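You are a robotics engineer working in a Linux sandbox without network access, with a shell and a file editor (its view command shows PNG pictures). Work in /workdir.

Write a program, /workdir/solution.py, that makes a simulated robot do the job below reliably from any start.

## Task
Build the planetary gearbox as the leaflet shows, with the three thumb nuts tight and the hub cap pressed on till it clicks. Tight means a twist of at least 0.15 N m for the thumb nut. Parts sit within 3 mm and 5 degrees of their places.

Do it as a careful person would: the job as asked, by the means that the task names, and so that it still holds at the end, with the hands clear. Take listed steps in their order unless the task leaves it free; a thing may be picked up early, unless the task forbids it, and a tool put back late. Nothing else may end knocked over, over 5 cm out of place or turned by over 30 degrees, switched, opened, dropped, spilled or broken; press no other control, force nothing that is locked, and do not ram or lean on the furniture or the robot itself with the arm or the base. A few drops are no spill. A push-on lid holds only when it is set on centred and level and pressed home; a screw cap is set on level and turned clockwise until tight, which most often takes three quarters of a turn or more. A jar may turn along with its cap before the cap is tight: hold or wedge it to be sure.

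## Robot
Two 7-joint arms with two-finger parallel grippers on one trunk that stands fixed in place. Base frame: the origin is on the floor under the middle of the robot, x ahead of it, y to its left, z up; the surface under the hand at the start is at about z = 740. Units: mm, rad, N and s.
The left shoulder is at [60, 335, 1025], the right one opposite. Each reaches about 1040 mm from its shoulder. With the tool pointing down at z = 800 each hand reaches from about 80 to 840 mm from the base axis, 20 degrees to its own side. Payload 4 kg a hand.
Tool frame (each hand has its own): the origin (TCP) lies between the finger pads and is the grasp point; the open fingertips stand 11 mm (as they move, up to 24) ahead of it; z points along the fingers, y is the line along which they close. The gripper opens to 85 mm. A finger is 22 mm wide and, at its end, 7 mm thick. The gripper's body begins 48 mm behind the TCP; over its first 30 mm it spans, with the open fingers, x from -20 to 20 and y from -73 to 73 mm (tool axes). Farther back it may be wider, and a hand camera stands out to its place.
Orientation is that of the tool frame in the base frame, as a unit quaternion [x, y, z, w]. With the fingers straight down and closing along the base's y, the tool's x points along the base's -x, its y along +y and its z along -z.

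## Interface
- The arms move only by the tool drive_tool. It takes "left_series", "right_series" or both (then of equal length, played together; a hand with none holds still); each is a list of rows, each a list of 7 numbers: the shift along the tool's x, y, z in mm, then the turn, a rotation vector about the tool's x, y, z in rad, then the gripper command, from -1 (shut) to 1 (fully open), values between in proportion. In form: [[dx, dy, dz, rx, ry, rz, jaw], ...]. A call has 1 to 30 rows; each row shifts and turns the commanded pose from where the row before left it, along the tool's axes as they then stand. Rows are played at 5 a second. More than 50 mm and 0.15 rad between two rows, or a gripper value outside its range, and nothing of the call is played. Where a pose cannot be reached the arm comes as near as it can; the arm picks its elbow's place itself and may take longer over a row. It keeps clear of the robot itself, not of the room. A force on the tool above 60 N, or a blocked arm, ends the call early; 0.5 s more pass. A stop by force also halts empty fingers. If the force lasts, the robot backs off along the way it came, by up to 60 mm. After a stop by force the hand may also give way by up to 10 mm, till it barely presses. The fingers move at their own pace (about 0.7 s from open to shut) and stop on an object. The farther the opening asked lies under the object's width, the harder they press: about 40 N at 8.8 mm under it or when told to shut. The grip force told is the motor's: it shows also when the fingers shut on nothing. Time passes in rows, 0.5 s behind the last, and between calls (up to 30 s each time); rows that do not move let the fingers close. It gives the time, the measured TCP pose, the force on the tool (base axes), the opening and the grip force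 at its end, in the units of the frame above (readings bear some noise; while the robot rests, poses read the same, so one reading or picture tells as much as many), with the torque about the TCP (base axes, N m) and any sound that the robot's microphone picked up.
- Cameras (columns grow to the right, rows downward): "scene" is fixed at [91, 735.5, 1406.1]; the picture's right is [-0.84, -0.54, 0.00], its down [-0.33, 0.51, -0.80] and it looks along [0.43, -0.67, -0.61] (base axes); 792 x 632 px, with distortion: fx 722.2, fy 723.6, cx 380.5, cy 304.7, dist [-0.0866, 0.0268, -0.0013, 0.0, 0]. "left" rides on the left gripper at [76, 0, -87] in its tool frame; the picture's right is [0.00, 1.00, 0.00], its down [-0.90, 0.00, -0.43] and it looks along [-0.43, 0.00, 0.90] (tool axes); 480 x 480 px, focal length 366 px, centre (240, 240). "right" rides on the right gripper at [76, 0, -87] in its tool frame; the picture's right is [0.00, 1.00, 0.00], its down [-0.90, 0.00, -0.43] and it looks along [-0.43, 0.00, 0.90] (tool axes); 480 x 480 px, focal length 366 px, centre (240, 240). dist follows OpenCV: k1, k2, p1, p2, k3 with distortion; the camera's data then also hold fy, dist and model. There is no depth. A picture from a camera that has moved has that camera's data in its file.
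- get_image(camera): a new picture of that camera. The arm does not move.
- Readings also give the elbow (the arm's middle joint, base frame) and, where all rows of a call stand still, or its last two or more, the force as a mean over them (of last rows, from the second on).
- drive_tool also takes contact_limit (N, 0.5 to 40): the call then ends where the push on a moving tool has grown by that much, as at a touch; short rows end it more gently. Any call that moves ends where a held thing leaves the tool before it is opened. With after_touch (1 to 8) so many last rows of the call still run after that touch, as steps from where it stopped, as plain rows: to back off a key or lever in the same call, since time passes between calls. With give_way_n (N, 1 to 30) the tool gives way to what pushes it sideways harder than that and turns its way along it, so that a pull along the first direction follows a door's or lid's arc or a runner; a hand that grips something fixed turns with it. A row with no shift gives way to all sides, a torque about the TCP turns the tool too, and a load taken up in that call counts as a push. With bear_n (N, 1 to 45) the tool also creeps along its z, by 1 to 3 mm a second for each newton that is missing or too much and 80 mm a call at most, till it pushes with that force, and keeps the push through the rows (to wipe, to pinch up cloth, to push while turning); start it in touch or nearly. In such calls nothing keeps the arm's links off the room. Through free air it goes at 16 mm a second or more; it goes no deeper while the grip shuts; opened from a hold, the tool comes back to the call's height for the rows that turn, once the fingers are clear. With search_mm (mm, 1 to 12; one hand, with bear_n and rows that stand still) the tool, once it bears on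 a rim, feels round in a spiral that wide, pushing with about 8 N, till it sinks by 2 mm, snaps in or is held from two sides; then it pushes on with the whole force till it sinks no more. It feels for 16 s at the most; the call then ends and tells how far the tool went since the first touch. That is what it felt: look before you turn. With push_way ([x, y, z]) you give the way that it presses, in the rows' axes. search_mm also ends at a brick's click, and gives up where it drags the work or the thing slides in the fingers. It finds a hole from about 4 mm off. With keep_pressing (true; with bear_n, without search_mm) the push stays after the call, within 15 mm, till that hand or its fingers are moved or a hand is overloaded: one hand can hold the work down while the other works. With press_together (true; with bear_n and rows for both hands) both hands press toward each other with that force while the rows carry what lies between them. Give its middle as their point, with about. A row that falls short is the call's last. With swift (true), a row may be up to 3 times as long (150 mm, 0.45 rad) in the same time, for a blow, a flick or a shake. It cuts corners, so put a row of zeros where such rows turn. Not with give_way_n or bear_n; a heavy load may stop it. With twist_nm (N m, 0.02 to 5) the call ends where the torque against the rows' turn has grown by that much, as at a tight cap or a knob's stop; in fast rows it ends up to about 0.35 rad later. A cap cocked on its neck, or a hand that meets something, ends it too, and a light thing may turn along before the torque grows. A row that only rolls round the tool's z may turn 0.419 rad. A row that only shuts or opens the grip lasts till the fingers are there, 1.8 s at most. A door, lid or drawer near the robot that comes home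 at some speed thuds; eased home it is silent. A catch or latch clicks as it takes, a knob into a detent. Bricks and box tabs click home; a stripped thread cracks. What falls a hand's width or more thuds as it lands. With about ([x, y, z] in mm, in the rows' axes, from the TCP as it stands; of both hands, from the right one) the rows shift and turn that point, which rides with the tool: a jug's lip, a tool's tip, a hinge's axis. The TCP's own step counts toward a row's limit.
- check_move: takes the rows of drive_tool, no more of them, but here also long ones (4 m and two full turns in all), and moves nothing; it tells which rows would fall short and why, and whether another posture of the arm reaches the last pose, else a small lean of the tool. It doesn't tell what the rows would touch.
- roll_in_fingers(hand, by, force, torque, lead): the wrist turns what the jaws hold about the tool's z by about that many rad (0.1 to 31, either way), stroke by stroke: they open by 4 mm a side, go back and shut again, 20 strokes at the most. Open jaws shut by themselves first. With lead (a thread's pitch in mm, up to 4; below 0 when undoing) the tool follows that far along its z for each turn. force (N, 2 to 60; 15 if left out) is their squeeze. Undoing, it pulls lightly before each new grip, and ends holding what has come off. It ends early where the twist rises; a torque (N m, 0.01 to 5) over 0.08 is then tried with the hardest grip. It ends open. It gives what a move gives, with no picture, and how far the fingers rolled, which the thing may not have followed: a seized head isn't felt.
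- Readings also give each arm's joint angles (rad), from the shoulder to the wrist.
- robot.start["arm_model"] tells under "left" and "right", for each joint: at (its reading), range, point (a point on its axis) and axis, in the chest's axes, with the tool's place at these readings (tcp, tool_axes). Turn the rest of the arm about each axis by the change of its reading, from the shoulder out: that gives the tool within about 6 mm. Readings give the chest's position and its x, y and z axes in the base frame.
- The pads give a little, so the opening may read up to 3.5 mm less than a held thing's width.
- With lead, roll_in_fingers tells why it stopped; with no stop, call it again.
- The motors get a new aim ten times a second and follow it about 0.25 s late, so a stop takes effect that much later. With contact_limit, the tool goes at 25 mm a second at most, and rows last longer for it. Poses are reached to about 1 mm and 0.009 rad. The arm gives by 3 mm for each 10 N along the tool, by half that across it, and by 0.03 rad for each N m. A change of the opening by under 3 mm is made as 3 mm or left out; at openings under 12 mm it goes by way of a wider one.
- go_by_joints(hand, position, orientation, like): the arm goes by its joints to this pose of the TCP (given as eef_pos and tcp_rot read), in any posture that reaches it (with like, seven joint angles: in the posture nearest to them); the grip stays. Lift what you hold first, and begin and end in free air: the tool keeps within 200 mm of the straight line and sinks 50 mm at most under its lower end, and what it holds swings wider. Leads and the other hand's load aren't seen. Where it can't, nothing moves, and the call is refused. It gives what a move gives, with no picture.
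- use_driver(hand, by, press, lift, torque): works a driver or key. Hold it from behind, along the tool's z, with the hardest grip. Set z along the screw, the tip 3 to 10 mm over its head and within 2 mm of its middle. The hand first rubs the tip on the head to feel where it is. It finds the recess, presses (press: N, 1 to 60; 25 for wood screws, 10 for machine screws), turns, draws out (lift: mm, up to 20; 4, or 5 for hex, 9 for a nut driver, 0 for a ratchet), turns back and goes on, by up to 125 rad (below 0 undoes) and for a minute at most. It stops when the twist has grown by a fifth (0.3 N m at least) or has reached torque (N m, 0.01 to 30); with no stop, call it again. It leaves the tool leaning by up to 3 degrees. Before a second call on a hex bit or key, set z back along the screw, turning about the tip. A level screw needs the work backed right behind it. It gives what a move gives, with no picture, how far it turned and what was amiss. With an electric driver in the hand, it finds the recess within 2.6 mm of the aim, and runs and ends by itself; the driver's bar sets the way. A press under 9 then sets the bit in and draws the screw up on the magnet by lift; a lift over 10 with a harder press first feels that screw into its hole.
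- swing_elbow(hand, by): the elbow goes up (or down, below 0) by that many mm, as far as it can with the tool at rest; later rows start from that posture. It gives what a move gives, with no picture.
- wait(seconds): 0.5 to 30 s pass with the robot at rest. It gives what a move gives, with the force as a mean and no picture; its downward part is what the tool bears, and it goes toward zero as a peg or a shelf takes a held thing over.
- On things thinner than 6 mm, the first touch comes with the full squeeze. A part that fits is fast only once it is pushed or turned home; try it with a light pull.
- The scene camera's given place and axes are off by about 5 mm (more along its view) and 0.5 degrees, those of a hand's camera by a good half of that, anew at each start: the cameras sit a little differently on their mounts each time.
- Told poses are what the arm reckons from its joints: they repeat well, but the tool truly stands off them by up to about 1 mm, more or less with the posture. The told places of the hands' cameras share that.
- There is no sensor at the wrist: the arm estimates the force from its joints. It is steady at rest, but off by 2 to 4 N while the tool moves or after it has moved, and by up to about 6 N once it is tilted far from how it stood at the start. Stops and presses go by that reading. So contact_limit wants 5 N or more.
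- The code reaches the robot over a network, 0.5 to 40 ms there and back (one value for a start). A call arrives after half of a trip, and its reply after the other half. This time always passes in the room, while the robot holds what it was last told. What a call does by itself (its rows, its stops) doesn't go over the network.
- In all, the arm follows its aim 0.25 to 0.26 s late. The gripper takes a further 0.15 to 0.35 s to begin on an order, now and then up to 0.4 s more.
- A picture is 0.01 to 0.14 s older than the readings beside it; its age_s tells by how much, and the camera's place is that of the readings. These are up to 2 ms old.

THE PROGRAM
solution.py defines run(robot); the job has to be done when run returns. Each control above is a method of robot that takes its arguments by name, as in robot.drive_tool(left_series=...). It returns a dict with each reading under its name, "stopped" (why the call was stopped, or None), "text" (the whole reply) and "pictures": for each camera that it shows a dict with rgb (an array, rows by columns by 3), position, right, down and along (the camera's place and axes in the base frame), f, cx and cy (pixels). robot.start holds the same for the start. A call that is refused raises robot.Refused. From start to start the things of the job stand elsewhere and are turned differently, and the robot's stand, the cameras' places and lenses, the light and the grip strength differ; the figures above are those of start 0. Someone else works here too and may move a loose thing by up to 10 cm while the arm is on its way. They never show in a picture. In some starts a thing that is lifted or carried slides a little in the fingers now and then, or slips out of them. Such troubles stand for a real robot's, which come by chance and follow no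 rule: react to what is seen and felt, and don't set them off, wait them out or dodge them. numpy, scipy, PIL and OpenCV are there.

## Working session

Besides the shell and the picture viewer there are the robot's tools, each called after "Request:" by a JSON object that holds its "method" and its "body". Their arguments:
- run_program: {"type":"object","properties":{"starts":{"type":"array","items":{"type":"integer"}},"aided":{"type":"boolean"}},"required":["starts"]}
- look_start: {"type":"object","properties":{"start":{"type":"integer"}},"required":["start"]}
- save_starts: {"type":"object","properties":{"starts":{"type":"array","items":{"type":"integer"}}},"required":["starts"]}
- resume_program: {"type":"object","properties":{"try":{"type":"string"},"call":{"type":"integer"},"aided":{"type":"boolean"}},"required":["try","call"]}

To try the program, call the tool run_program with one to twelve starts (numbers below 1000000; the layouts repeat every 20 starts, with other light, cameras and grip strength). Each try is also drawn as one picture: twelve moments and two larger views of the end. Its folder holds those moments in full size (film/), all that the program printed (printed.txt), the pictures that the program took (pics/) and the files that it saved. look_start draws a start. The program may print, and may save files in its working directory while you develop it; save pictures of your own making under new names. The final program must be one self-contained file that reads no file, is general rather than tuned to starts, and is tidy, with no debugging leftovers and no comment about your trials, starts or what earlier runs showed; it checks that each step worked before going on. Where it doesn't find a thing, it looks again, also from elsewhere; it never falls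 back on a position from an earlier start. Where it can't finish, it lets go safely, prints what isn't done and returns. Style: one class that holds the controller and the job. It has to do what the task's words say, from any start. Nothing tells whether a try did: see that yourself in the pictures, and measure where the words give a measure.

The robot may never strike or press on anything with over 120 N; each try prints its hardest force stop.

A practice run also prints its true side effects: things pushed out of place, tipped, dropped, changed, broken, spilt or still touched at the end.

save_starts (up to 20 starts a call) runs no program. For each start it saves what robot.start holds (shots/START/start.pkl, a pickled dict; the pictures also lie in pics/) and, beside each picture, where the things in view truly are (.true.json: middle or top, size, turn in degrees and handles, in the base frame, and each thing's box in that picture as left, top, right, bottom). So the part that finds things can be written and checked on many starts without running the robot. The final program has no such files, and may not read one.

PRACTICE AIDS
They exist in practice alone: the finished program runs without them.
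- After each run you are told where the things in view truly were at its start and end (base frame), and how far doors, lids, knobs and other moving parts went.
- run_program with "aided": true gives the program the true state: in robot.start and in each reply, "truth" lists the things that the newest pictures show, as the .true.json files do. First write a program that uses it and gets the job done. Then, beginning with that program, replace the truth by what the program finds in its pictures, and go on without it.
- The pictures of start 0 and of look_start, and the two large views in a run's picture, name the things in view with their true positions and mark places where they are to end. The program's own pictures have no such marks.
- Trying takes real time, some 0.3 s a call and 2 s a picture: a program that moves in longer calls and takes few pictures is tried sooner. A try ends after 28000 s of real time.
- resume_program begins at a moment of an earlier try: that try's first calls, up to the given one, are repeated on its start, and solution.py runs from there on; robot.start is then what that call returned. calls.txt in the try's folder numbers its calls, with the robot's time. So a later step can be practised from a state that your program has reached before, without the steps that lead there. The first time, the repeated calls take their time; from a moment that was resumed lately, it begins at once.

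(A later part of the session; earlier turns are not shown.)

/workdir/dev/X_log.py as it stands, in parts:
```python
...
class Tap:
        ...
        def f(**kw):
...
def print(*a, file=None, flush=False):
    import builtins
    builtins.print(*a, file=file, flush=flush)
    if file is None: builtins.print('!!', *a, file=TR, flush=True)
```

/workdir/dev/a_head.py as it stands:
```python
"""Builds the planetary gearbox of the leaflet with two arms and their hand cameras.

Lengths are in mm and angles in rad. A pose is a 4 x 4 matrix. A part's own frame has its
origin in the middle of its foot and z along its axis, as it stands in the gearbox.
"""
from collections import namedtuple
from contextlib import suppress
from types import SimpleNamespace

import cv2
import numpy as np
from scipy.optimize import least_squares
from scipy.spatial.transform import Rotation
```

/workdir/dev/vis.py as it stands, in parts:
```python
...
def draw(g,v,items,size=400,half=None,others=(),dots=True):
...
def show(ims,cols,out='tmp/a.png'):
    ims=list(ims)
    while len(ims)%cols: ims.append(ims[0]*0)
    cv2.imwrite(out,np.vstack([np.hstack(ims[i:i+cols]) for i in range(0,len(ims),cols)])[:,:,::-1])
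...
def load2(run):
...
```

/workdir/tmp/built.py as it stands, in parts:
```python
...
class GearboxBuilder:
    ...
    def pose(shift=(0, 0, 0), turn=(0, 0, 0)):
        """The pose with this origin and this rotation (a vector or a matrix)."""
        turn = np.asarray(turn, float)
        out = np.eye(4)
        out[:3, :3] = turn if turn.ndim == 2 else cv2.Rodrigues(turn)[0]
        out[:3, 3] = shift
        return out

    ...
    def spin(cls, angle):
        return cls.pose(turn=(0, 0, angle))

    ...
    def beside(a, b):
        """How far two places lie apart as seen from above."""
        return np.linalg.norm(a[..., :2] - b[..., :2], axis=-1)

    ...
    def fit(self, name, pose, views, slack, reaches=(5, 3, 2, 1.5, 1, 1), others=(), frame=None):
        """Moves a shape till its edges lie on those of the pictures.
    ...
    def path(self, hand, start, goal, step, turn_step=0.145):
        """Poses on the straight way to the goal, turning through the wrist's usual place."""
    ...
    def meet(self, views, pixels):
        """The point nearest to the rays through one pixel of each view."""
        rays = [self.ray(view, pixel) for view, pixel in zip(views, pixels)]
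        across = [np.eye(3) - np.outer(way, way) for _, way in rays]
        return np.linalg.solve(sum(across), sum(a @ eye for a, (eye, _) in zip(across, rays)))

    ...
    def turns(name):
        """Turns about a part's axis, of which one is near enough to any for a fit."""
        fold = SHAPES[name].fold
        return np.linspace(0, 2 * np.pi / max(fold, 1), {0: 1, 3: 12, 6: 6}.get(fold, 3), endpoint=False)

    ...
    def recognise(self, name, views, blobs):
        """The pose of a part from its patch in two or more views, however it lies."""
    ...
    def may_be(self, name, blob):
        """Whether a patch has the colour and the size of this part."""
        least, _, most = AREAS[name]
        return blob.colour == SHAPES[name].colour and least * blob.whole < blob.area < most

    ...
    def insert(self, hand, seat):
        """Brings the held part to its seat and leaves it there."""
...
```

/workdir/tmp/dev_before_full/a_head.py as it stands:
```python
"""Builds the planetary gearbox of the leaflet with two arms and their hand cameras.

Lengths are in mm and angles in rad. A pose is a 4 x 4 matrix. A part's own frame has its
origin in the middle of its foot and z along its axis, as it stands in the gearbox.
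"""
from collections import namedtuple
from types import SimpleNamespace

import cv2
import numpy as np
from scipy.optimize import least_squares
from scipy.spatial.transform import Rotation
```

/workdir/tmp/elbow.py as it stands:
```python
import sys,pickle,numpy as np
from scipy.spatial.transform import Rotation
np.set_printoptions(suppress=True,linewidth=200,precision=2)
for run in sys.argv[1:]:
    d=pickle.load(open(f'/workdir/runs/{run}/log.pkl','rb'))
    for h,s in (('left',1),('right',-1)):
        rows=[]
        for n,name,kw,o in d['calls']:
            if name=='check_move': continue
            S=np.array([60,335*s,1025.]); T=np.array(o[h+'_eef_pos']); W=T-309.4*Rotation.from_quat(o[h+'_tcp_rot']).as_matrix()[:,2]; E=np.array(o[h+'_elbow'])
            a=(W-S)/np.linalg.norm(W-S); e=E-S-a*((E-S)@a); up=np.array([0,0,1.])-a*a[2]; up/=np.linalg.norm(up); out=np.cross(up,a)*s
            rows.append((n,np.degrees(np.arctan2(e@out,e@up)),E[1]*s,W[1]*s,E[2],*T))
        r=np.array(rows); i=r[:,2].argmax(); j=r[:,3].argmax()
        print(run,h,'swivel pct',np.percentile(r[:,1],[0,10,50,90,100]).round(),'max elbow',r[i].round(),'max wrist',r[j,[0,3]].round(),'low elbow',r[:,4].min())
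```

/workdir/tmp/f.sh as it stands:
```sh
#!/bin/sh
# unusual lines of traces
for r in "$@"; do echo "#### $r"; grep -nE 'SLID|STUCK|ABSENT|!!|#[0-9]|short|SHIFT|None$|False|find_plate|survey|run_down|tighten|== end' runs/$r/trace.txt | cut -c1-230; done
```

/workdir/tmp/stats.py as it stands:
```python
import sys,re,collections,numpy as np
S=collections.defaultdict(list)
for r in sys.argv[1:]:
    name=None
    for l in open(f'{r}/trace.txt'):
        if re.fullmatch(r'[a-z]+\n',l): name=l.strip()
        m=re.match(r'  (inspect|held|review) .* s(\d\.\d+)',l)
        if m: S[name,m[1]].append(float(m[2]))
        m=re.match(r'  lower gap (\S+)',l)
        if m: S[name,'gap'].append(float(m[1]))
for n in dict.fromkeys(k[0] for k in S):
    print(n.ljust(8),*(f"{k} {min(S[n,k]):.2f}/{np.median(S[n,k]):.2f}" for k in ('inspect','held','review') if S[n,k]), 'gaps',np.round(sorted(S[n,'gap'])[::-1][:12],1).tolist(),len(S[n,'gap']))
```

Request:
{"method": "run_program", "body": {"starts": [1,17,4,6,9,10]}}

```text
start 1: the program ran to its end; ended at 1190 s after 905 calls; force stops 0; side effects: none; picture: runs/026_start1/film.png
truly, at the start (base frame, mm): gearbox plate middle [607.0, 94.0, 766.0], turned -86.0 degrees; ball bearing middle [455.0, 440.0, 758.0], turned -90.0 degrees; ball bearing middle [455.0, 380.0, 758.0], turned -90.0 degrees; ball bearing middle [455.0, 320.0, 758.0], turned -90.0 degrees; ball bearing middle [455.0, 260.0, 758.0], turned -90.0 degrees; planet gear middle [509.0, 420.0, 756.0], turned 163.0 degrees; gear spacer middle [550.0, 482.0, 758.0], turned 54.0 degrees; planet gear middle [571.0, 298.0, 756.0], turned 117.0 degrees; gear spacer middle [600.0, 237.0, 758.0], turned 12.0 degrees; planet gear middle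 [516.0, 226.0, 756.0], turned -170.0 degrees; gear spacer middle [621.0, 305.0, 758.0], turned 151.0 degrees; sun gear middle [667.0, 368.0, 761.0], turned 21.0 degrees; ring gear middle [605.0, -93.0, 756.0], turned -177.0 degrees; spider plate middle [649.0, -257.0, 758.0], turned -70.0 degrees; hand wheel middle [494.0, -334.0, 761.0], turned -163.0 degrees; thumb nut middle [501.0, -79.0, 756.0], turned 28.0 degrees
truly, at the end (base frame, mm): gearbox plate middle [607.0, 97.0, 766.0], turned -88.0 degrees; planet gear middle [643.0, 99.0, 757.0], turned -142.0 degrees; gear spacer middle [643.0, 99.0, 766.0], turned 146.0 degrees; planet gear middle [588.0, 127.0, 757.0], turned 65.0 degrees; gear spacer middle [588.0, 127.0, 766.0], turned 44.0 degrees; planet gear middle [590.0, 65.0, 757.0], turned 156.0 degrees; gear spacer middle [590.0, 65.0, 766.0], turned 151.0 degrees; sun gear middle [607.0, 96.0, 762.0], turned 13.0 degrees; ring gear middle [607.0, 97.0, 757.0], turned -121.0 degrees; spider plate middle [602.0, 105.0, 779.0], turned 32.0 degrees; hand wheel middle [607.0, 96.0, 787.0], turned -49.0 degrees; thumb nut middle [643.0, 98.0, 790.0], turned 154.0 degrees; thumb nut middle [588.0, 127.0, 790.0], turned 25.0 degrees; thumb nut middle [590.0, 65.0, 790.0], turned 21.0 degrees; hub cap middle [607.0, 97.0, 815.0], turned 167.0 degrees; parts board middle [560.0, -180.0, 756.0], turned -90.0 degrees
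the nut is not in the fingers
The gearbox is built.

start 17: the program ran to its end; ended at 1139 s after 896 calls; force stops 0; side effects: none; picture: runs/026_start17/film.png
truly, at the start (base frame, mm): gearbox plate middle [480.0, -104.0, 766.0], turned -9.0 degrees; ball bearing middle [355.0, 240.0, 758.0], turned -90.0 degrees; ball bearing middle [355.0, 180.0, 758.0], turned -90.0 degrees; ball bearing middle [355.0, 120.0, 758.0], turned -90.0 degrees; ball bearing middle [355.0, 60.0, 758.0], turned -90.0 degrees; planet gear middle [582.0, 276.0, 756.0], turned 121.0 degrees; gear spacer middle [423.0, 295.0, 749.0], turned 96.0 degrees; planet gear middle [508.0, 43.0, 756.0], turned 95.0 degrees; gear spacer middle [353.0, 19.0, 758.0], turned 137.0 degrees; planet gear middle [430.0, 34.0, 756.0], turned -27.0 degrees; gear spacer middle [608.0, 3.0, 747.0], turned 13.0 degrees; sun gear middle [574.0, 163.0, 761.0], turned 29.0 degrees; ring gear middle [510.0, -295.0, 756.0], turned -108.0 degrees; spider plate middle [549.0, -457.0, 758.0], turned -70.0 degrees; thumb nut middle [363.0, -268.0, 756.0], turned -52.0 degrees; thumb nut middle [350.0, -340.0, 756.0], turned -90.0 degrees
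truly, at the end (base frame, mm): gearbox plate middle [471.0, -101.0, 766.0], turned -11.0 degrees; planet gear middle [498.0, -124.0, 757.0], turned 174.0 degrees; gear spacer middle [477.0, -65.0, 766.0], turned 84.0 degrees; planet gear middle [478.0, -66.0, 757.0], turned 84.0 degrees; gear spacer middle [437.0, -113.0, 766.0], turned 64.0 degrees; planet gear middle [437.0, -113.0, 757.0], turned -97.0 degrees; ring gear middle [471.0, -101.0, 757.0], turned -94.0 degrees; hand wheel middle [471.0, -101.0, 787.0], turned 97.0 degrees; thumb nut middle [477.0, -66.0, 790.0], turned 87.0 degrees; thumb nut middle [437.0, -113.0, 790.0], turned 23.0 degrees; thumb nut middle [498.0, -125.0, 790.0], turned 5.0 degrees; hub cap middle [471.0, -101.0, 815.0], turned 167.0 degrees; parts board middle [460.0, -380.0, 756.0], turned -90.0 degrees; parts board middle [460.0, 150.0, 750.0], turned -90.0 degrees; leaflet middle [804.0, -169.0, 873.0], turned -76.0 degrees
The gearbox is built.

start 4: the program ran to its end; ended at 353 s after 307 calls; force stops 0; side effects: none; picture: runs/026_start4/film.png
truly, at the start (base frame, mm): gearbox plate middle [448.0, -64.0, 766.0], turned -89.0 degrees; ball bearing middle [336.0, 307.0, 758.0], turned -95.0 degrees; ball bearing middle [330.0, 248.0, 758.0], turned -95.0 degrees; ball bearing middle [325.0, 188.0, 758.0], turned -95.0 degrees; ball bearing middle [320.0, 128.0, 758.0], turned -95.0 degrees; planet gear middle [475.0, 321.0, 756.0], turned -138.0 degrees; gear spacer middle [341.0, 339.0, 758.0], turned -179.0 degrees; planet gear middle [380.0, 193.0, 756.0], turned 155.0 degrees; gear spacer middle [283.0, 130.0, 758.0], turned -39.0 degrees; planet gear middle [423.0, 120.0, 756.0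], turned 54.0 degrees; gear spacer middle [466.0, 189.0, 758.0], turned -116.0 degrees; sun gear middle [284.0, 290.0, 759.0], turned 171.0 degrees; ring gear middle [412.0, -242.0, 756.0], turned 26.0 degrees; spider plate middle [499.0, -407.0, 758.0], turned -70.0 degrees; hand wheel middle [302.0, -496.0, 763.0], turned 164.0 degrees; thumb nut middle [300.0, -230.0, 756.0], turned -90.0 degrees
truly, at the end (base frame, mm): gearbox plate middle [447.0, -64.0, 766.0], turned -89.0 degrees; ball bearing middle [482.0, -64.0, 753.0], turned -157.0 degrees; ball bearing middle [429.0, -96.0, 753.0], turned -162.0 degrees; ball bearing middle [428.0, -34.0, 753.0], turned -128.0 degrees; ball bearing middle [447.0, -64.0, 753.0], turned 177.0 degrees; planet gear middle [475.0, 321.0, 756.0], turned -138.0 degrees; gear spacer middle [341.0, 339.0, 758.0], turned -179.0 degrees; planet gear middle [379.0, 193.0, 756.0], turned 155.0 degrees; gear spacer middle [282.0, 130.0, 758.0], turned -39.0 degrees; planet gear middle [423.0, 120.0, 756.0], turned 54.0 degrees; gear spacer middle [465.0, 189.0, 758.0], turned -116.0 degrees; sun gear middle [281.0, 297.0, 758.0], turned 172.0 degrees; ring gear middle [412.0, -242.0, 756.0], turned 26.0 degrees; spider plate middle [499.0, -407.0, 758.0], turned -70.0 degrees; hand wheel middle [302.0, -496.0, 763.0], turned 164.0 degrees; thumb nut middle [300.0, -230.0, 756.0], turned -90.0 degrees
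no sun was found
Not done: a sun is not fitted; a planet is not fitted; a planet is not fitted; a planet is not fitted; a ring is not fitted; a spacer is not fitted; a spacer is not fitted; a spacer is not fitted; a spider is not fitted; a nut is not fitted; a nut is not fitted; a nut is not fitted; a wheel is not fitted; a cap is not fitted

start 6: the program ran to its end; ended at 1137 s after 919 calls; force stops 0; side effects: none; picture: runs/026_start6/film.png
truly, at the start (base frame, mm): gearbox plate middle [522.0, -5.0, 766.0], turned -80.0 degrees; ball bearing middle [333.0, 344.0, 758.0], turned -92.0 degrees; ball bearing middle [331.0, 284.0, 758.0], turned -92.0 degrees; ball bearing middle [329.0, 224.0, 758.0], turned -92.0 degrees; ball bearing middle [327.0, 164.0, 758.0], turned -92.0 degrees; planet gear middle [547.0, 375.0, 756.0], turned 11.0 degrees; gear spacer middle [580.0, 293.0, 758.0], turned 11.0 degrees; planet gear middle [392.0, 259.0, 756.0], turned -163.0 degrees; gear spacer middle [447.0, 224.0, 758.0], turned 117.0 degrees; planet gear middle [380.0, -47.0, 747.0], turned 45.0 degrees; gear spacer middle [477.0, 121.0, 758.0], turned -6.0 degrees; sun gear middle [441.0, 344.0, 761.0], turned 112.0 degrees; ring gear middle [530.0, -202.0, 756.0], turned 152.0 degrees; spider plate middle [549.0, -357.0, 758.0], turned -70.0 degrees; hand wheel middle [331.0, -449.0, 763.0], turned 140.0 degrees; thumb nut middle [350.0, -180.0, 756.0], turned -90.0 degrees
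truly, at the end (base frame, mm): gearbox plate middle [515.0, -9.0, 766.0], turned -82.0 degrees; planet gear middle [551.0, -4.0, 757.0], turned -54.0 degrees; gear spacer middle [501.0, -42.0, 766.0], turned -11.0 degrees; planet gear middle [493.0, 20.0, 757.0], turned -112.0 degrees; gear spacer middle [493.0, 20.0, 766.0], turned 154.0 degrees; planet gear middle [501.0, -42.0, 757.0], turned 38.0 degrees; gear spacer middle [551.0, -4.0, 766.0], turned -90.0 degrees; sun gear middle [515.0, -8.0, 762.0], turned 54.0 degrees; ring gear middle [515.0, -9.0, 757.0], turned 103.0 degrees; spider plate middle [524.0, -8.0, 779.0], turned -81.0 degrees; hand wheel middle [516.0, -8.0, 787.0], turned 173.0 degrees; thumb nut middle [493.0, 19.0, 790.0], turned 20.0 degrees; thumb nut middle [551.0, -4.0, 790.0], turned -151.0 degrees; thumb nut middle [502.0, -42.0, 790.0], turned -17.0 degrees; hub cap middle [516.0, -8.0, 814.0], turned -110.0 degrees; parts board middle [434.0, 250.0, 750.0], turned -92.0 degrees
The gearbox is built.

start 9: the program ran to its end; ended at 1205 s after 895 calls; force stops 0; side effects: none; picture: runs/026_start9/film.png
truly, at the start (base frame, mm): gearbox plate middle [574.0, 107.0, 766.0], turned 82.0 degrees; ball bearing middle [405.0, 440.0, 758.0], turned -90.0 degrees; ball bearing middle [405.0, 380.0, 758.0], turned -90.0 degrees; ball bearing middle [405.0, 320.0, 758.0], turned -90.0 degrees; ball bearing middle [405.0, 260.0, 758.0], turned -90.0 degrees; planet gear middle [459.0, 479.0, 756.0], turned 85.0 degrees; gear spacer middle [370.0, 384.0, 758.0], turned 147.0 degrees; planet gear middle [475.0, 350.0, 756.0], turned -79.0 degrees; gear spacer middle [550.0, 320.0, 758.0], turned -134.0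 degrees; planet gear middle [433.0, 49.0, 747.0], turned -94.0 degrees; gear spacer middle [369.0, 351.0, 758.0], turned -163.0 degrees; sun gear middle [625.0, 385.0, 761.0], turned 77.0 degrees; ring gear middle [510.0, -84.0, 756.0], turned 72.0 degrees; spider plate middle [598.0, -257.0, 758.0], turned -70.0 degrees; hand wheel middle [349.0, -347.0, 763.0], turned 84.0 degrees; thumb nut middle [366.0, -62.0, 756.0], turned -134.0 degrees
truly, at the end (base frame, mm): gearbox plate middle [568.0, 108.0, 766.0], turned 80.0 degrees; planet gear middle [532.0, 114.0, 757.0], turned 166.0 degrees; gear spacer middle [533.0, 114.0, 766.0], turned -160.0 degrees; planet gear middle [580.0, 74.0, 757.0], turned -45.0 degrees; planet gear middle [591.0, 135.0, 757.0], turned -134.0 degrees; sun gear middle [568.0, 108.0, 762.0], turned 69.0 degrees; ring gear middle [568.0, 108.0, 757.0], turned 4.0 degrees; spider plate middle [571.0, 100.0, 779.0], turned -160.0 degrees; hand wheel middle [568.0, 108.0, 787.0], turned 123.0 degrees; thumb nut middle [591.0, 136.0, 790.0], turned -32.0 degrees; thumb nut middle [532.0, 114.0, 790.0], turned -12.0 degrees; thumb nut middle [580.0, 74.0, 790.0], turned 4.0 degrees; hub cap middle [568.0, 108.0, 815.0], turned -77.0 degrees; parts board middle [510.0, -180.0, 756.0], turned -90.0 degrees; parts board middle [510.0, 350.0, 750.0], turned -90.0 degrees; leaflet middle [810.0, 78.0, 873.0], turned -80.0 degrees
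the bearing is not in the fingers
the wheel is not in the fingers
The gearbox is built.

start 10: the program ran to its end; ended at 319 s after 275 calls; force stops 0; side effects: none; picture: runs/026_start10/film.png
truly, at the start (base frame, mm): gearbox plate middle [644.0, 25.0, 766.0], turned -19.0 degrees; ball bearing middle [455.0, 390.0, 758.0], turned -90.0 degrees; ball bearing middle [455.0, 330.0, 758.0], turned -90.0 degrees; ball bearing middle [455.0, 270.0, 758.0], turned -90.0 degrees; ball bearing middle [455.0, 210.0, 758.0], turned -90.0 degrees; planet gear middle [655.0, 315.0, 756.0], turned -119.0 degrees; gear spacer middle [635.0, 384.0, 758.0], turned -20.0 degrees; planet gear middle [525.0, 300.0, 756.0], turned -79.0 degrees; gear spacer middle [663.0, 167.0, 758.0], turned -52.0 degrees; planet gear middle [528.0, 202.0, 756.0], turned -56.0 degrees; gear spacer middle [584.0, 262.0, 758.0], turned 12.0 degrees; sun gear middle [677.0, 377.0, 761.0], turned 92.0 degrees; ring gear middle [560.0, -175.0, 756.0], turned -86.0 degrees; spider plate middle [648.0, -307.0, 758.0], turned -70.0 degrees; hand wheel middle [436.0, -357.0, 772.0], turned 104.0 degrees; thumb nut middle [405.0, -187.0, 749.0], turned -157.0 degrees
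truly, at the end (base frame, mm): gearbox plate middle [644.0, 25.0, 766.0], turned -19.0 degrees; ball bearing middle [590.0, 58.0, 753.0], turned -167.0 degrees; ball bearing middle [609.0, 18.0, 753.0], turned -171.0 degrees; ball bearing middle [644.0, 25.0, 753.0], turned -113.0 degrees; ball bearing middle [655.0, 59.0, 753.0], turned -109.0 degrees; planet gear middle [655.0, 315.0, 756.0], turned -119.0 degrees; gear spacer middle [635.0, 384.0, 758.0], turned -20.0 degrees; planet gear middle [525.0, 300.0, 756.0], turned -79.0 degrees; gear spacer middle [663.0, 167.0, 758.0], turned -52.0 degrees; planet gear middle [528.0, 202.0, 756.0], turned -56.0 degrees; gear spacer middle [584.0, 262.0, 758.0], turned 12.0 degrees; sun gear middle [677.0, 377.0, 761.0], turned 92.0 degrees; ring gear middle [560.0, -175.0, 756.0], turned -86.0 degrees; spider plate middle [648.0, -307.0, 758.0], turned -70.0 degrees; hand wheel middle [436.0, -357.0, 772.0], turned 104.0 degrees; thumb nut middle [405.0, -187.0, 749.0], turned -157.0 degrees
the bearing is not in the fingers
no bearing was found
Not done: a bearing is not fitted; a sun is not fitted; a planet is not fitted; a planet is not fitted; a planet is not fitted; a ring is not fitted; a spacer is not fitted; a spacer is not fitted; a spacer is not fitted; a spider is not fitted; a nut is not fitted; a nut is not fitted; a nut is not fitted; a wheel is not fitted; a cap is not fitted
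```

```bash
cd /workdir; sh tmp/f.sh runs/../026_start4 2>/dev/null; sh tmp/f.sh 026_start4 026_start10 | cut -c1-200 | head -70
```

```text
#### runs/../026_start4
#### 026_start4
1:  find_plate v2 [447.7  -61.95 740.  ] r[  0.    0.  -89.3]
2:  survey left v18 31
3:  survey right v18 29
26:  pick v33 False w 35.5 grip 0.1
45:  inspect v47 [286. 288. 756.] None
46:  survey left v51 29
47:  inspect v53 [285. 287. 756.] None
48:  survey right v57 30
49:  survey left v61 29
51:  short left hort: row 5, 6 (row 5: joint 4 at its end (1 is at the shoulder); short by 20.0 mm and 0.07 rad; another posture of the arm reac
52:  plan left SHIFT cost 71.2/49.4 open 33 turn [ 28. -11.  26.] in tool [-6.62  0.    2.85] to [279.17 -73.75 760.69] r[94.6 25.4 69.3] turn [-52. -30.  55.] 3s
53:  pick v64 False w 33.2 grip 0.1
54:  inspect v66 [287. 289. 749.] None
55:  survey left v70 30
56:  inspect v72 [283. 294. 756.] None
57:  survey right v76 29
58:  survey left v80 29
60:  short left hort: row 5 (row 5: joint 4 at its end (1 is at the shoulder); short by 31.0 mm and 0.122 rad; another posture of the arm reache
61:  plan left SHIFT cost 67.9/46.0 open 27 turn [11. 16. 96.] in tool [-5.62 -0.    1.85] to [277.93 -56.76 760.69] r[122.9 -32.9 127.3] turn [-48. -37.  68.] 3s
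62:  pick v83 False w 27.2 grip 0.1
63:  inspect v85 [285. 296. 748.] None
64:  survey left v89 29
65:  inspect v91 [283. 295. 756.] None
66:  survey right v95 29
67:  survey left v99 28
68:  inspect v101 [283. 295. 756.] None
69:  survey right v105 30
70:  survey left v109 32
71:  inspect v111 [283. 294. 756.] None
72:  survey right v115 33
73:!! no sun was found
74:!! Not done: a sun is not fitted; a planet is not fitted; a planet is not fitted; a planet is not fitted; a ring is not fitted; a spacer is not fitted; a spacer is not fitted; a spacer is not fitte
75:== end call 307 t353 real 384
#### 026_start10
1:  find_plate v2 [645.19  22.75 740.  ] r[  0.    0.  -18.8]
2:  survey left v18 43
3:  survey right v18 39
27:    #106 t131 drive_tool {} pos[608.   17.6 829. ] F[ 0.  -0.1 -0.5] w10.3 stop=stopped in row 16 (left hand): the held thing left the tool; the commanded pose is now the measured one
28:!! the bearing is not in the fingers
29:  review v34 ABSENT [ 0.14 -0.09 45.6 ] tilt 0.7 s0.16 []
30:  inspect v35 [608.  18. 748.] None
40:  inspect v43 [ 450. -314.  756.] None
41:  survey left v47 40
42:  survey right v51 41
43:  inspect v53 [ 451. -314.  756.] None
44:  inspect v55 [ 401. -276.  756.] None
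45:  inspect v57 [ 783. -118.  756.] None
46:  inspect v59 [829. 293. 756.] None
47:  inspect v61 [ 768. -109.  756.] None
48:  inspect v62 [ 452. -250.  756.] None
49:  survey left v66 39
50:  survey right v70 36
51:  inspect v72 [ 450. -314.  756.] None
52:  inspect v74 [ 400. -276.  756.] None
53:  inspect v75 [454. 211. 756.] None
54:  inspect v77 [ 769. -110.  756.] None
55:  inspect v78 [ 451. -251.  756.] None
56:  survey left v82 39
57:  inspect v84 [829. 293. 756.] None
58:  inspect v86 [ 767. -115.  756.] None
59:  survey right v90 43
60:  inspect v92 [ 450. -314.  756.] None
61:  inspect v94 [ 401. -276.  756.] None
62:  inspect v95 [ 741. -371.  756.] None
63:  inspect v97 [ 784. -118.  756.] None
64:  inspect v98 [ 703. -365.  756.] None
65:  inspect v99 [583. 262. 756.] None
66:  inspect v100 [ 780. -383.  756.] None
67:  inspect v101 [ 452. -250.  756.] None
```

```bash
cd /workdir; cat tmp/sv.py; sed -n 44,62p runs/026_start4/trace.txt | cut -c1-150; python3 tmp/sv.py 400 4 026_start4:46 026_start4:47 026_start4:62 026_start4:63 026_start4:64 026_start4:83 026_start10:34 026_start10:35
```

```text
"""sv.py size cols run:i[:u,v,half] ...  show logged views (crops)"""
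__import__('sys').path.insert(0,'/workdir/dev')
from vis import *
import sys
size,cols=int(sys.argv[1]),int(sys.argv[2]); L={}; ims=[]; run=None
for a in sys.argv[3:]:
    p=a.split(':')
    if not p[0].isdigit(): run=p.pop(0)
    if run not in L: L[run]=pickle.load(open(f'runs/{run}/log.pkl','rb'))['log']
    im=cv2.imdecode(L[run][int(p[0])]['rgb'],1); u,v,h=map(float,p[1].split(',')) if len(p)>1 else (240,240,240)
    s=size/2/h; ims.append(label(cv2.warpAffine(im,np.array([[s,0,size/2-s*u],[0,s,size/2-s*v]]),(size,size),flags=cv2.INTER_CUBIC),f'{run[4:]} v{p[0]}'))
show(ims,cols)
sun
  inspect v47 [286. 288. 756.] None
  survey left v51 29
  inspect v53 [285. 287. 756.] None
  survey right v57 30
  survey left v61 29
  inspect v63 [285. 288. 756.] [283.14 288.89 761.27] tilt 162 s0.40
  short left hort: row 5, 6 (row 5: joint 4 at its end (1 is at the shoulder); short by 20.0 mm and 0.07 rad; another posture of the arm reac
  plan left SHIFT cost 71.2/49.4 open 33 turn [ 28. -11.  26.] in tool [-6.62  0.    2.85] to [279.17 -73.75 760.69] r[94.6 25.4 69.3] turn [-52. -30.
  pick v64 False w 33.2 grip 0.1
  inspect v66 [287. 289. 749.] None
  survey left v70 30
  inspect v72 [283. 294. 756.] None
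  survey right v76 29
  survey left v80 29
  inspect v82 [283. 295. 756.] [281.19 296.37 760.51] tilt 164 s0.42
  short left hort: row 5 (row 5: joint 4 at its end (1 is at the shoulder); short by 31.0 mm and 0.122 rad; another posture of the arm reache
  plan left SHIFT cost 67.9/46.0 open 27 turn [11. 16. 96.] in tool [-5.62 -0.    1.85] to [277.93 -56.76 760.69] r[122.9 -32.9 127.3] turn [-48. -37.
  pick v83 False w 27.2 grip 0.1
```

View /workdir/tmp/a.png

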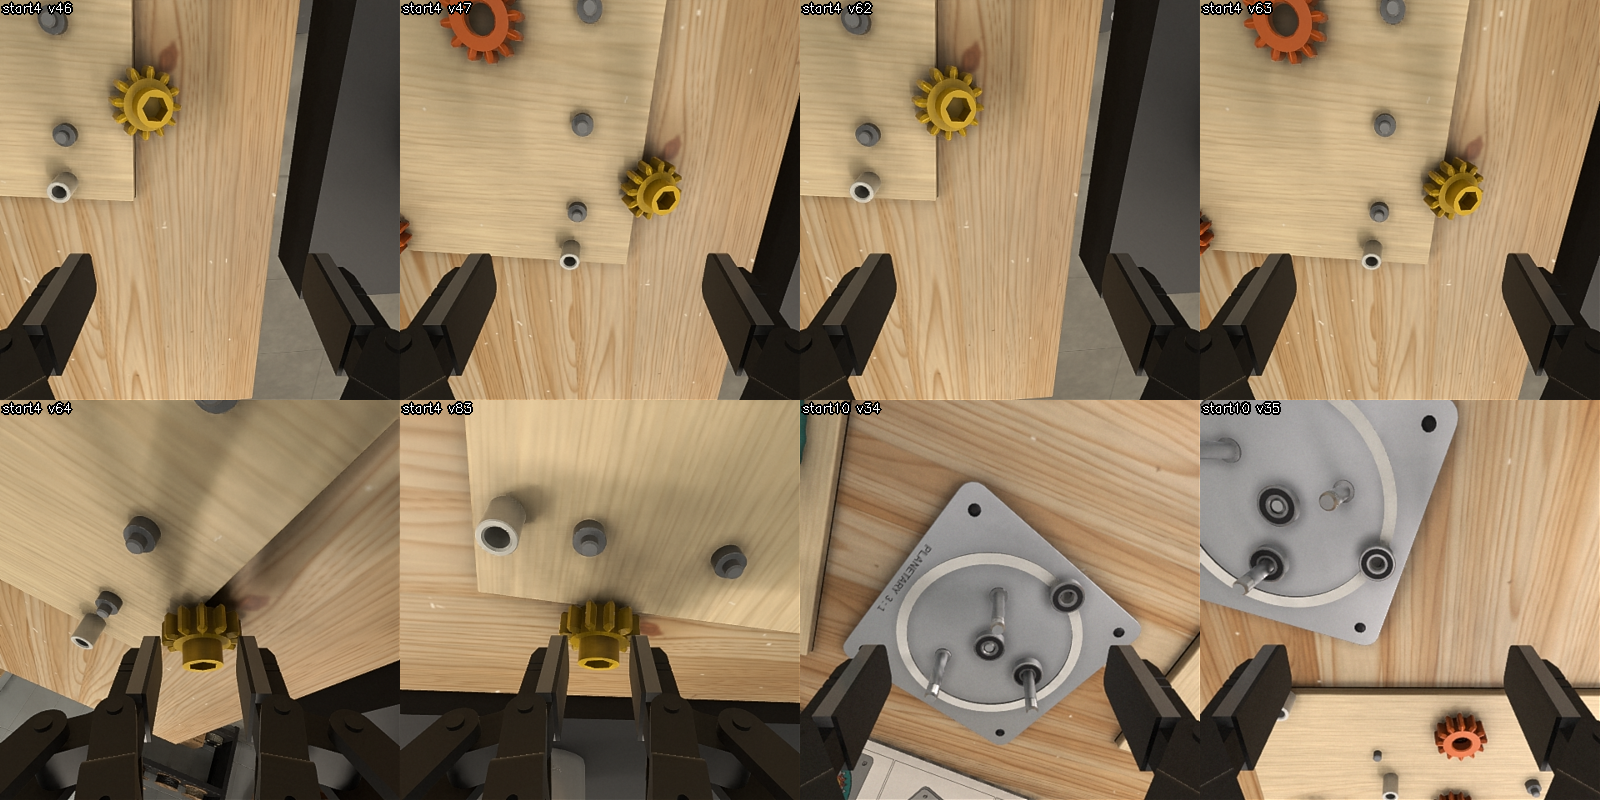

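```bash
cd /workdir; cat > tmp/t33.py <<'E'
import sys; sys.path.insert(0,'dev')
from vis import *
import zlib,time
g,L=load2('026_start4'); n,st=g.d['states'][4]; vars(g).update(pickle.loads(zlib.decompress(st)))
name='sun'; ims=[]
for i,place in ((46,(286,288,756)),(81,(283,295,756))):
    views=[L[i],L[i+1]]; place=np.array(place,float)
    blobs=[min([b for b in g.blobs(v,'yellow') if g.may_be(name,b)],key=lambda b:g.beside(b.place,place)) for v in views]
    mid=g.meet(views,[b.pixel for b in blobs]); print(mid,[b.area for b in blobs])
    t=time.time(); f,o=g.recognise(name,views,blobs); print('rec',f.pose[:3,3],np.degrees(g.tilt(f.pose)),f.support,f.count,o,time.time()-t)
    res=[]
    for tilt in (10,18,26):
        for a in np.radians(np.arange(0,360,30)):
            for ph in g.turns(name):
                P=g.pose(mid,np.radians(tilt)*np.array([np.cos(a),np.sin(a),0]))@g.pose((0,0,-10))@g.spin(ph)
                r=g.fit(name,P,views,(4,4,4,.2,.2,.2),(4,3,2,1.5)); res.append((r.support,tilt,np.degrees(a),r))
    res.sort(key=lambda r:-r[0])
    for s,t,a,r in res[:4]:
        r2=g.fit(name,r.pose,views,(4,4,4,.2,.2,.2),(2,1.5,1,1,1,1)); print(round(s,2),t,a,r2.pose[:3,3],np.degrees(g.tilt(r2.pose)),r2.support,r2.count)
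    r2=g.fit(name,res[0][3].pose,views,(4,4,4,.2,.2,.2),(2,1.5,1,1,1,1))
    ims+=[draw(g,v,[(name,r2.pose)],380) for v in views]
    ims+=[cv2.resize(np.dstack([b.filled*255]*3)[int(b.pixel[1])-60:int(b.pixel[1])+60,int(b.pixel[0])-60:int(b.pixel[0])+60],(380,380)) for b in blobs]
show(ims,4)
E
python3 tmp/t33.py
```

```text
[285.38 288.91 752.57] [np.float64(1111.5797458391078), np.float64(1109.9529102295294)]
rec [283.21 289.72 759.45] 165.31969079473208 0.36958141692160884 870 0.8250703405452605 1.1853408813476562
0.58 26 270.0 [288.24 289.46 744.83] 21.384705547164526 0.5770829851642912 893
0.58 18 270.0 [288.24 289.46 744.83] 21.383906794918058 0.577159714597009 893
0.57 26 239.99999999999997 [288.24 289.46 744.84] 21.381668717273733 0.5767100600126723 893
0.57 18 239.99999999999997 [288.24 289.46 744.83] 21.383705720182054 0.5768041802908097 893
[283.07 295.63 754.25] [np.float64(1090.5628470661486), np.float64(1110.5254753519757)]
rec [281.19 296.37 760.52] 164.43488344918833 0.41631672603996994 867 0.8084048361934477 1.250305414199829
0.6 18 270.0 [285.58 296.2  746.3 ] 18.784937175117882 0.598578739561335 908
0.6 26 270.0 [285.58 296.2  746.3 ] 18.784784930240203 0.5985680827303151 908
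0.6 26 239.99999999999997 [285.58 296.2  746.3 ] 18.78476715145549 0.5988033793243338 908
0.6 18 239.99999999999997 [285.58 296.2  746.3 ] 18.785201966333958 0.5985669244445236 908
```

```bash
cd /workdir; for r in 026_start1 026_start9; do echo $r; grep -n -B3 -A7 "not in the fingers" runs/$r/trace.txt | cut -c1-190; done; grep -c "not in the fingers" runs/0[12]*/trace.txt | grep -v ":0"; grep -h "left the tool" runs/0[12]*/trace.txt | cut -c1-120;  grep -H SLID runs/02[46]*/trace.txt | cut -c1-150
```

```text
026_start1
173-  plan left seats cost 0.0/0.0 open 38 turn [ 0. -0.  2.] in tool [-0.   -0.   29.39] 
174-  pick v135 True w 24.9 grip 36.8
175-    #519 t658 drive_tool {} pos[439.8 102.7 838.5] F[ 1.4 -0.6  0. ] w12.3 stop=stopped in row 4 (left hand): the held thing left the tool; the commanded pose is now the measured one
176:!! the nut is not in the fingers
177-  review v136 ABSENT [-0.14 -0.09 -0.11] tilt 0.2 s0.28 [11, 5, 2, 5]
178-  inspect v138 [440. 103. 748.] [430.14 100.73 739.7 ] tilt 0 s0.62
179-  plan left seats cost 0.0/0.0 open 38 turn [ 0. -0. -1.] in tool [-0.   -0.   29.39] 
180-  pick v139 True w 24.9 grip 36.9
181-  held v140 shift [-0.09  0.04  0.06] turn [ 0.  -0.   0.8] s0.60 
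182-  lower gap 7.7 [-0.28 -0.04] [-0.49 -0.31] turn [ -0.   0. 132.]
183-  held v141 shift [ 0.01 -0.1  -0.  ] turn [-0.  -0.3 -0.8] s0.71 
026_start9
25-  plan left seats cost 1.3/1.1 open 35 turn [0. 0. 4.] in tool [-0.   -0.   25.62] 
26-  pick v33 True w 22.1 grip 20.6
27-    #105 t128 drive_tool {} pos[471.4 191.3 829.1] F[ 0.1  0.4 -0.1] w9.9 stop=stopped in row 5 (left hand): the held thing left the tool; the commanded pose is now the measured one
28:!! the bearing is not in the fingers
29-  review v34 ABSENT [-0.21  0.45 41.88] tilt 0.7 s0.16 []
30-  inspect v35 [471. 191. 748.] None
31-  inspect v37 [402. 380. 756.] [404.63 379.25 755.63] tilt 0 s0.81
32-  plan left seats cost 1.7/1.5 open 35 turn [ 0.  0. 96.] in tool [ 0.   -0.   25.62] 
33-  pick v38 True w 22.1 grip 20.4
34-  held v39 shift [-0.35 -0.23 -0.03] turn [-0.1 -0.   0.8] s0.75 
35-  lower gap 0.5 [ 0.37 -0.16] [ 0.63 -0.06] turn [-0.  0. 22.]
--
256-  plan right seats cost 3.6/2.5 open 63 turn [-0.  0.  1.] in tool [ 0.    0.   58.35] 
257-  pick v204 True w 49.6 grip 20.8
258-    #806 t1093 drive_tool {} pos[ 401.6 -238.6  868.5] F[-0.6  1.4  1.1] w38.4 stop=stopped in row 7 (right hand): the held thing left the tool; the commanded pose is now the measured on
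259:!! the wheel is not in the fingers
260-  review v205 ABSENT [-0.36 -0.6  14.65] tilt 1.9 s0.25 [21, 24, 24, 26]
261-  inspect v207 [ 402. -239.  748.] [ 380.28 -283.38  753.1 ] tilt 61 s0.61
262-  plan right SHIFT cost 9.3/1.3 open 63 turn [-26.   6. -25.] in tool [-15.93  -0.    49.84] to [370. 120. 740.] r[ 0.  0. 60.] turn [34.  4. 15.] 2s
263-  pick v208 True w 49.6 grip 21.0
264-  inspect v210 [370. 120. 748.] [369.58 118.89 740.79] tilt 0 s0.66
265-  plan left seats cost 0.1/0.1 open 63 turn [-0.  0.  1.] in tool [-0.   -0.   58.35] 
266-  pick v211 True w 49.6 grip 21.3
runs/026_start1/trace.txt:1
runs/026_start10/trace.txt:1
runs/026_start9/trace.txt:2
    #131 t166 drive_tool {} pos[602.5  55.3 843.5] F[0.3 0.4 0.9] w8.7 stop=stopped in row 9 (left hand): the held thing
stroke 10 t 567.0 {'stopped': 'stopped in row 12 (left hand): the held thing left the tool; the commanded pose is now th
turn [ -4.76   5.72 -30.84] [-1.07  0.9   3.2 ] [-1.23 -2.52  0.01] Q -0.12 [-0.64 -0.5   0.3 ] 12.5 None stopped in row
    #152 t191 drive_tool {} pos[517.7 521.3 771.4] F[-0.2  1.7  0.8] w10.4 stop=stopped in row 1 (left hand): the held t
    #519 t658 drive_tool {} pos[439.8 102.7 838.5] F[ 1.4 -0.6  0. ] w12.3 stop=stopped in row 4 (left hand): the held t
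    #106 t131 drive_tool {} pos[608.   17.6 829. ] F[ 0.  -0.1 -0.5] w10.3 stop=stopped in row 16 (left hand): the held 
    #105 t128 drive_tool {} pos[471.4 191.3 829.1] F[ 0.1  0.4 -0.1] w9.9 stop=stopped in row 5 (left hand): the held th
    #806 t1093 drive_tool {} pos[ 401.6 -238.6  868.5] F[-0.6  1.4  1.1] w38.4 stop=stopped in row 7 (right hand): the h
runs/024_start0/trace.txt:  held v78 shift [-1.54 -0.06 -1.18] turn [-0.  -5.7 -0.3] s0.50 SLID
runs/024_start0/trace.txt:  held v90 shift [-1.87 -0.07 -1.59] turn [-0.  -8.7 -0.4] s0.56 SLID
runs/024_start0/trace.txt:  held v127 shift [-1.24  0.04  1.85] turn [ 0.  -1.8 -0.1] s0.67 SLID
runs/024_start13/trace.txt:  held v99 shift [-1.47  0.16 -2.03] turn [-0.1 -6.3 -1. ] s0.50 SLID
runs/024_start13/trace.txt:  held v105 shift [-1.84  0.02 -1.19] turn [ 0.1 -8.   0.9] s0.57 SLID
runs/024_start13/trace.txt:  held v111 shift [3.06 0.08 3.87] turn [ 0.  15.9  0.2] s0.50 SLID
runs/024_start17/trace.txt:  held v79 shift [-1.37 -0.12 -1.64] turn [-0.  -5.9 -0. ] s0.45 SLID
runs/024_start17/trace.txt:  held v85 shift [-1.62 -0.14 -1.64] turn [ 0.1 -8.3  1.7] s0.56 SLID
runs/024_start17/trace.txt:  held v94 shift [-2.19 -0.13 -1.85] turn [ 0.2 -9.6  2.3] s0.55 SLID
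runs/024_start3/trace.txt:  held v85 shift [-1.91  0.01 -1.54] turn [ 0.1 -8.9  1.4] s0.63 SLID
runs/024_start3/trace.txt:  held v94 shift [-1.97  0.23 -1.47] turn [-0.1 -9.1 -2. ] s0.62 SLID
runs/024_start3/trace.txt:  held v99 shift [ 0.29  0.58 -1.57] turn [-1.1 -0.5  0.7] s0.39 SLID
runs/024_start8/trace.txt:  held v89 shift [-1.37  0.29 -2.41] turn [ 0.1 -7.3  1.1] s0.56 SLID
runs/024_start8/trace.txt:  held v106 shift [-2.03  0.12 -2.24] turn [ 0.2 -8.6  2.7] s0.51 SLID
runs/026_start17/trace.txt:  held v80 shift [-0.44 -0.06  1.41] turn [-0.  -0.5  0. ] s0.58 SLID
runs/026_start17/trace.txt:  held v85 shift [-1.15 -0.17 -0.08] turn [0.  0.1 0.3] s0.58 SLID
runs/026_start17/trace.txt:  held v104 shift [ 0.13  0.48 -1.05] turn [-2.   0.3  0.5] s0.60 SLID
runs/026_start6/trace.txt:  held v38 shift [-0.1   0.09 -0.65] turn [-0.1 -5.  -1.7] s0.77 SLID
runs/026_start9/trace.txt:  held v59 shift [-0.77 -0.03  5.21] turn [-0.1 -0.9  0.3] s0.49 SLID
runs/026_start9/trace.txt:  held v107 shift [-0.17  0.79 -1.72] turn [-0.6  0.4 -3.6] s0.64 SLID
runs/026_start9/trace.txt:  held v113 shift [-1.2   0.23  2.18] turn [ 0.  -1.2  3.2] s0.65 SLID
```

```bash
cd /workdir; for r in 026_start1 026_start17 026_start6 026_start9; do sh tmp/f.sh $r | grep -v "survey\|find_plate" | cut -c1-170; done; python3 tmp/stats.py runs/026*; python3 tmp/elbow.py 026_start1 026_start17 026_start6 026_start9
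```

```text
#### 026_start1
149:  run_down left idle 0.11 n 10 plate moved [-0.52  0.9 ] 0.0
159:  tighten [0.23, 0.47, 0.33] Q after 0.02
165:  tighten [0.59, 0.23, 0.33] Q after -0.01
170:  plan left SHIFT cost 7.9/1.7 open 38 turn [  5. -14.  40.] in tool [10.87  0.   29.7 ] to [430. 100. 740.] r[  0.   0. -30.] turn [12. -0. -0.] 2s
175:    #519 t658 drive_tool {} pos[439.8 102.7 838.5] F[ 1.4 -0.6  0. ] w12.3 stop=stopped in row 4 (left hand): the held thing left the tool; the commanded pose is now 
176:!! the nut is not in the fingers
177:  review v136 ABSENT [-0.14 -0.09 -0.11] tilt 0.2 s0.28 [11, 5, 2, 5]
196:  run_down left idle 0.03 n 10 plate moved [-0.41  0.14] -0.6
206:  tighten [0.43, 0.38] Q after 0.05
212:  tighten [0.19, 0.18, 0.3] Q after -0.1
217:  plan right SHIFT cost 9.2/1.1 open 38 turn [-16.  -7. -49.] in tool [12.66  0.   29.11] to [430.  20. 740.] r[ 0.  0. 60.] turn [-24.  -3.  15.] 3s
237:  run_down left idle -0.01 n 10 plate moved [-0.21  0.53] -0.8
248:  tighten [0.27, 0.21, 0.27] Q after -0.12
254:  tighten [0.33, 0.24, 0.16] Q after -0.03
259:  plan right SHIFT cost 16.9/6.9 open 63 turn [18. -2. -2.] in tool [28.39  0.   35.18] to [390.  80. 740.] r[ 0.  0. 30.] turn [-54. -22.  41.] 3s
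278:    #882 HEARD snap
283:!! The gearbox is built.
284:== end call 905 t1190 real 1456
#### 026_start17
33:  inspect v38 [ 350. -464.  756.] None
95:  held v80 shift [-0.44 -0.06  1.41] turn [-0.  -0.5  0. ] s0.58 SLID
102:  held v85 shift [-1.15 -0.17 -0.08] turn [0.  0.1 0.3] s0.58 SLID
117:  plan right SHIFT cost 11.9/5.2 open 27 turn [45.  1. 14.] in tool [ 3.14  0.   32.78] to [ 630. -140.  740.] r[  -0.   -0. -150.] turn [-43.  -6.  14.] 4s
131:  held v104 shift [ 0.13  0.48 -1.05] turn [-2.   0.3  0.5] s0.60 SLID
157:  run_down right idle -0.00 n 10 plate moved [-2.48  0.5 ] 0.4
169:  tighten [0.15, 0.27, 0.35] Q after -0.06
175:  tighten [0.31, 0.41, 0.51] Q after -0.08
200:  run_down right idle 0.04 n 10 plate moved [-1.64 -1.05] -1.0
211:  tighten [0.35, 0.36, 0.37] Q after -0.06
217:  tighten [0.32, 0.29, 0.49] Q after -0.05
222:  plan right SHIFT cost 10.4/3.3 open 38 turn [ -5.  13. -93.] in tool [15.99  0.   28.56] to [ 650. -200.  740.] r[  0.   0. 120.] turn [-50. -13.  28.] 2s
244:  run_down right idle 0.05 n 10 plate moved [-1.63  0.19] -1.3
258:  tighten [0.34, 0.33, 0.29] Q after 0.02
263:  tighten [0.38, 0.5] Q after 0.1
267:  inspect v203 [ 294. -526.  774.] None
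270:  plan right SHIFT cost 10.2/3.3 open 63 turn [ 4.  5. -1.] in tool [29.39  0.   37.18] to [ 610. -140.  740.] r[ 0.  0. 30.] turn [-56. -15.  27.] 2s
287:    #875 HEARD snap
292:!! The gearbox is built.
293:== end call 896 t1139 real 1326
#### 026_start6
25:  inspect v31 [367. 512. 756.] None
26:  inspect v33 [ 352. -364.  756.] None
32:  held v38 shift [-0.1   0.09 -0.65] turn [-0.1 -5.  -1.7] s0.77 SLID
157:  run_down right idle 0.02 n 10 plate moved [-1.39 -1.3 ] -1.1
170:  tighten [0.17, 0.15, 0.23] Q after -0.08
176:  tighten [0.25] Q after -0.1
182:  tighten [0.25] Q after -0.1
188:  tighten [0.27, 0.15, 0.23] Q after 0.02
210:  run_down right idle 0.01 n 10 plate moved [-1.43 -1.84] -0.0
224:  tighten [0.12, 0.29, 0.4] Q after -0.1
230:  tighten [0.19, 0.24, 0.3] Q after -0.08
254:  run_down right idle 0.01 n 10 plate moved [-1.95 -1.77] -1.2
265:  tighten [0.21, 0.16] Q after -0.1
271:  tighten [0.22, 0.24, 0.22] Q after -0.07
287:  plan right SHIFT cost 8.5/1.3 open 35 turn [-19.  19. -88.] in tool [10.76  0.   28.57] to [ 650. -100.  740.] r[ 0.  0. 90.] turn [-24.   0.   0.] 3s
297:    #910 HEARD snap
300:!! The gearbox is built.
301:== end call 919 t1137 real 1346
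#### 026_start9
27:    #105 t128 drive_tool {} pos[471.4 191.3 829.1] F[ 0.1  0.4 -0.1] w9.9 stop=stopped in row 5 (left hand): the held thing left the tool; the commanded pose is now th
28:!! the bearing is not in the fingers
29:  review v34 ABSENT [-0.21  0.45 41.88] tilt 0.7 s0.16 []
30:  inspect v35 [471. 191. 748.] None
40:  inspect v43 [ 400. -265.  756.] None
41:  inspect v44 [ 474. -267.  756.] None
57:  held v59 shift [-0.77 -0.03  5.21] turn [-0.1 -0.9  0.3] s0.49 SLID
129:  held v107 shift [-0.17  0.79 -1.72] turn [-0.6  0.4 -3.6] s0.64 SLID
138:  held v113 shift [-1.2   0.23  2.18] turn [ 0.  -1.2  3.2] s0.65 SLID
155:  run_down right idle -0.01 n 11 plate moved [-2.04  0.76] -0.7
166:  tighten [0.22, 0.24, 0.18] Q after 0.0
172:  tighten [0.19, 0.24, 0.3] Q after 0.02
195:  run_down right idle -0.02 n 11 plate moved [-1.78  0.68] -1.2
205:  tighten [0.2, 0.09, 0.29] Q after 0.0
211:  tighten [0.32, 0.23, 0.24] Q after -0.06
234:  run_down left idle 0.10 n 11 plate moved [-0.43  0.35] 0.5
245:  tighten [0.36, 0.33, 0.39] Q after -0.01
251:  tighten [0.27, 0.07, 0.29] Q after 0.07
258:    #806 t1093 drive_tool {} pos[ 401.6 -238.6  868.5] F[-0.6  1.4  1.1] w38.4 stop=stopped in row 7 (right hand): the held thing left the tool; the commanded pose is
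259:!! the wheel is not in the fingers
260:  review v205 ABSENT [-0.36 -0.6  14.65] tilt 1.9 s0.25 [21, 24, 24, 26]
262:  plan right SHIFT cost 9.3/1.3 open 63 turn [-26.   6. -25.] in tool [-15.93  -0.    49.84] to [370. 120. 740.] r[ 0.  0. 60.] turn [34.  4. 15.] 2s
279:    #872 HEARD snap
284:!! The gearbox is built.
285:== end call 895 t1205 real 1490
bearing  inspect 0.67/0.79 held 0.54/0.63 review 0.16/0.60 gaps [39.7, 39.5, 1.6, 1.0, 0.8, 0.8, 0.7, 0.7, 0.7, 0.6, 0.6, 0.5] 25
sun      inspect 0.40/0.46 held 0.40/0.48 review 0.49/0.52 gaps [5.2, 0.7, 0.2, 0.0, -0.1] 5
planet   inspect 0.46/0.54 held 0.45/0.51 review 0.49/0.55 gaps [6.3, 5.9, 0.9, 0.8, 0.5, 0.5, 0.5, 0.4, 0.3, 0.2, 0.2, 0.2] 14
ring     inspect 0.58/0.61 held 0.43/0.47 review 0.52/0.56 gaps [6.4, 0.5, 0.2, 0.2, -0.1] 5
spacer   inspect 0.56/0.62 held 0.40/0.55 review 0.54/0.60 gaps [33.7, 33.1, 33.1, 33.0, 33.0, 32.9, 32.5, 32.3, 32.0, 31.5, 1.0, 0.6] 22
spider   inspect 0.60/0.63 held 0.54/0.59 review 0.62/0.64 gaps [0.7, 0.6, 0.4, 0.1] 4
nut      inspect 0.58/0.62 held 0.59/0.66 review 0.28/0.74 gaps [8.5, 8.2, 8.0, 7.7, 7.6, 7.5, 7.4, 7.3, 7.3, 7.1, 6.6, 6.6] 12
wheel    inspect 0.55/0.64 held 0.60/0.66 review 0.25/0.68 gaps [9.0, 8.9, 0.2, -0.1, -0.1, -0.2] 6
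cap      inspect 0.60/0.63 held 0.58/0.65 review 0.65/0.68 gaps [0.7, 0.1, 0.0, -0.7] 4
026_start1 left swivel pct [-49. -44.  -0.  13.  57.] max elbow [ 249.    1.  444.  537. 1357.  519.  538.  851.] max wrist [249. 537.] low elbow 1186.2
026_start1 right swivel pct [-20.  -1.   1.   2.  20.] max elbow [ 824.   14.  470.  445. 1334.  494. -350.  778.] max wrist [822. 456.] low elbow 1171.0
026_start17 left swivel pct [-15.  -5.  -5.  -2.  21.] max elbow [   5.   -0.  344.  391. 1441.  400.  390. 1000.] max wrist [  2. 391.] low elbow 1230.0
026_start17 right swivel pct [-53. -31.   2.  49.  51.] max elbow [ 827.    2.  517.  612. 1366.  304. -588.  779.] max wrist [820. 631.] low elbow 1140.1
026_start6 left swivel pct [-13.  -2.  -0.   3.  21.] max elbow [  94.   -2.  437.  569. 1409.  337.  568.  851.] max wrist [ 94. 569.] low elbow 1262.9
026_start6 right swivel pct [-48.  -5.   4.  47.  53.] max elbow [ 838.    1.  409.  506. 1420.  358. -506.  869.] max wrist [838. 506.] low elbow 1169.0
026_start9 left swivel pct [-46. -21.   2.   9.  54.] max elbow [ 200.    1.  436.  535. 1391.  428.  534.  850.] max wrist [200. 535.] low elbow 1218.8
026_start9 right swivel pct [-50. -14.   0.  49.  53.] max elbow [   4.    0.  346.  390. 1441.  400. -390. 1000.] max wrist [796. 403.] low elbow 1177.9
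```

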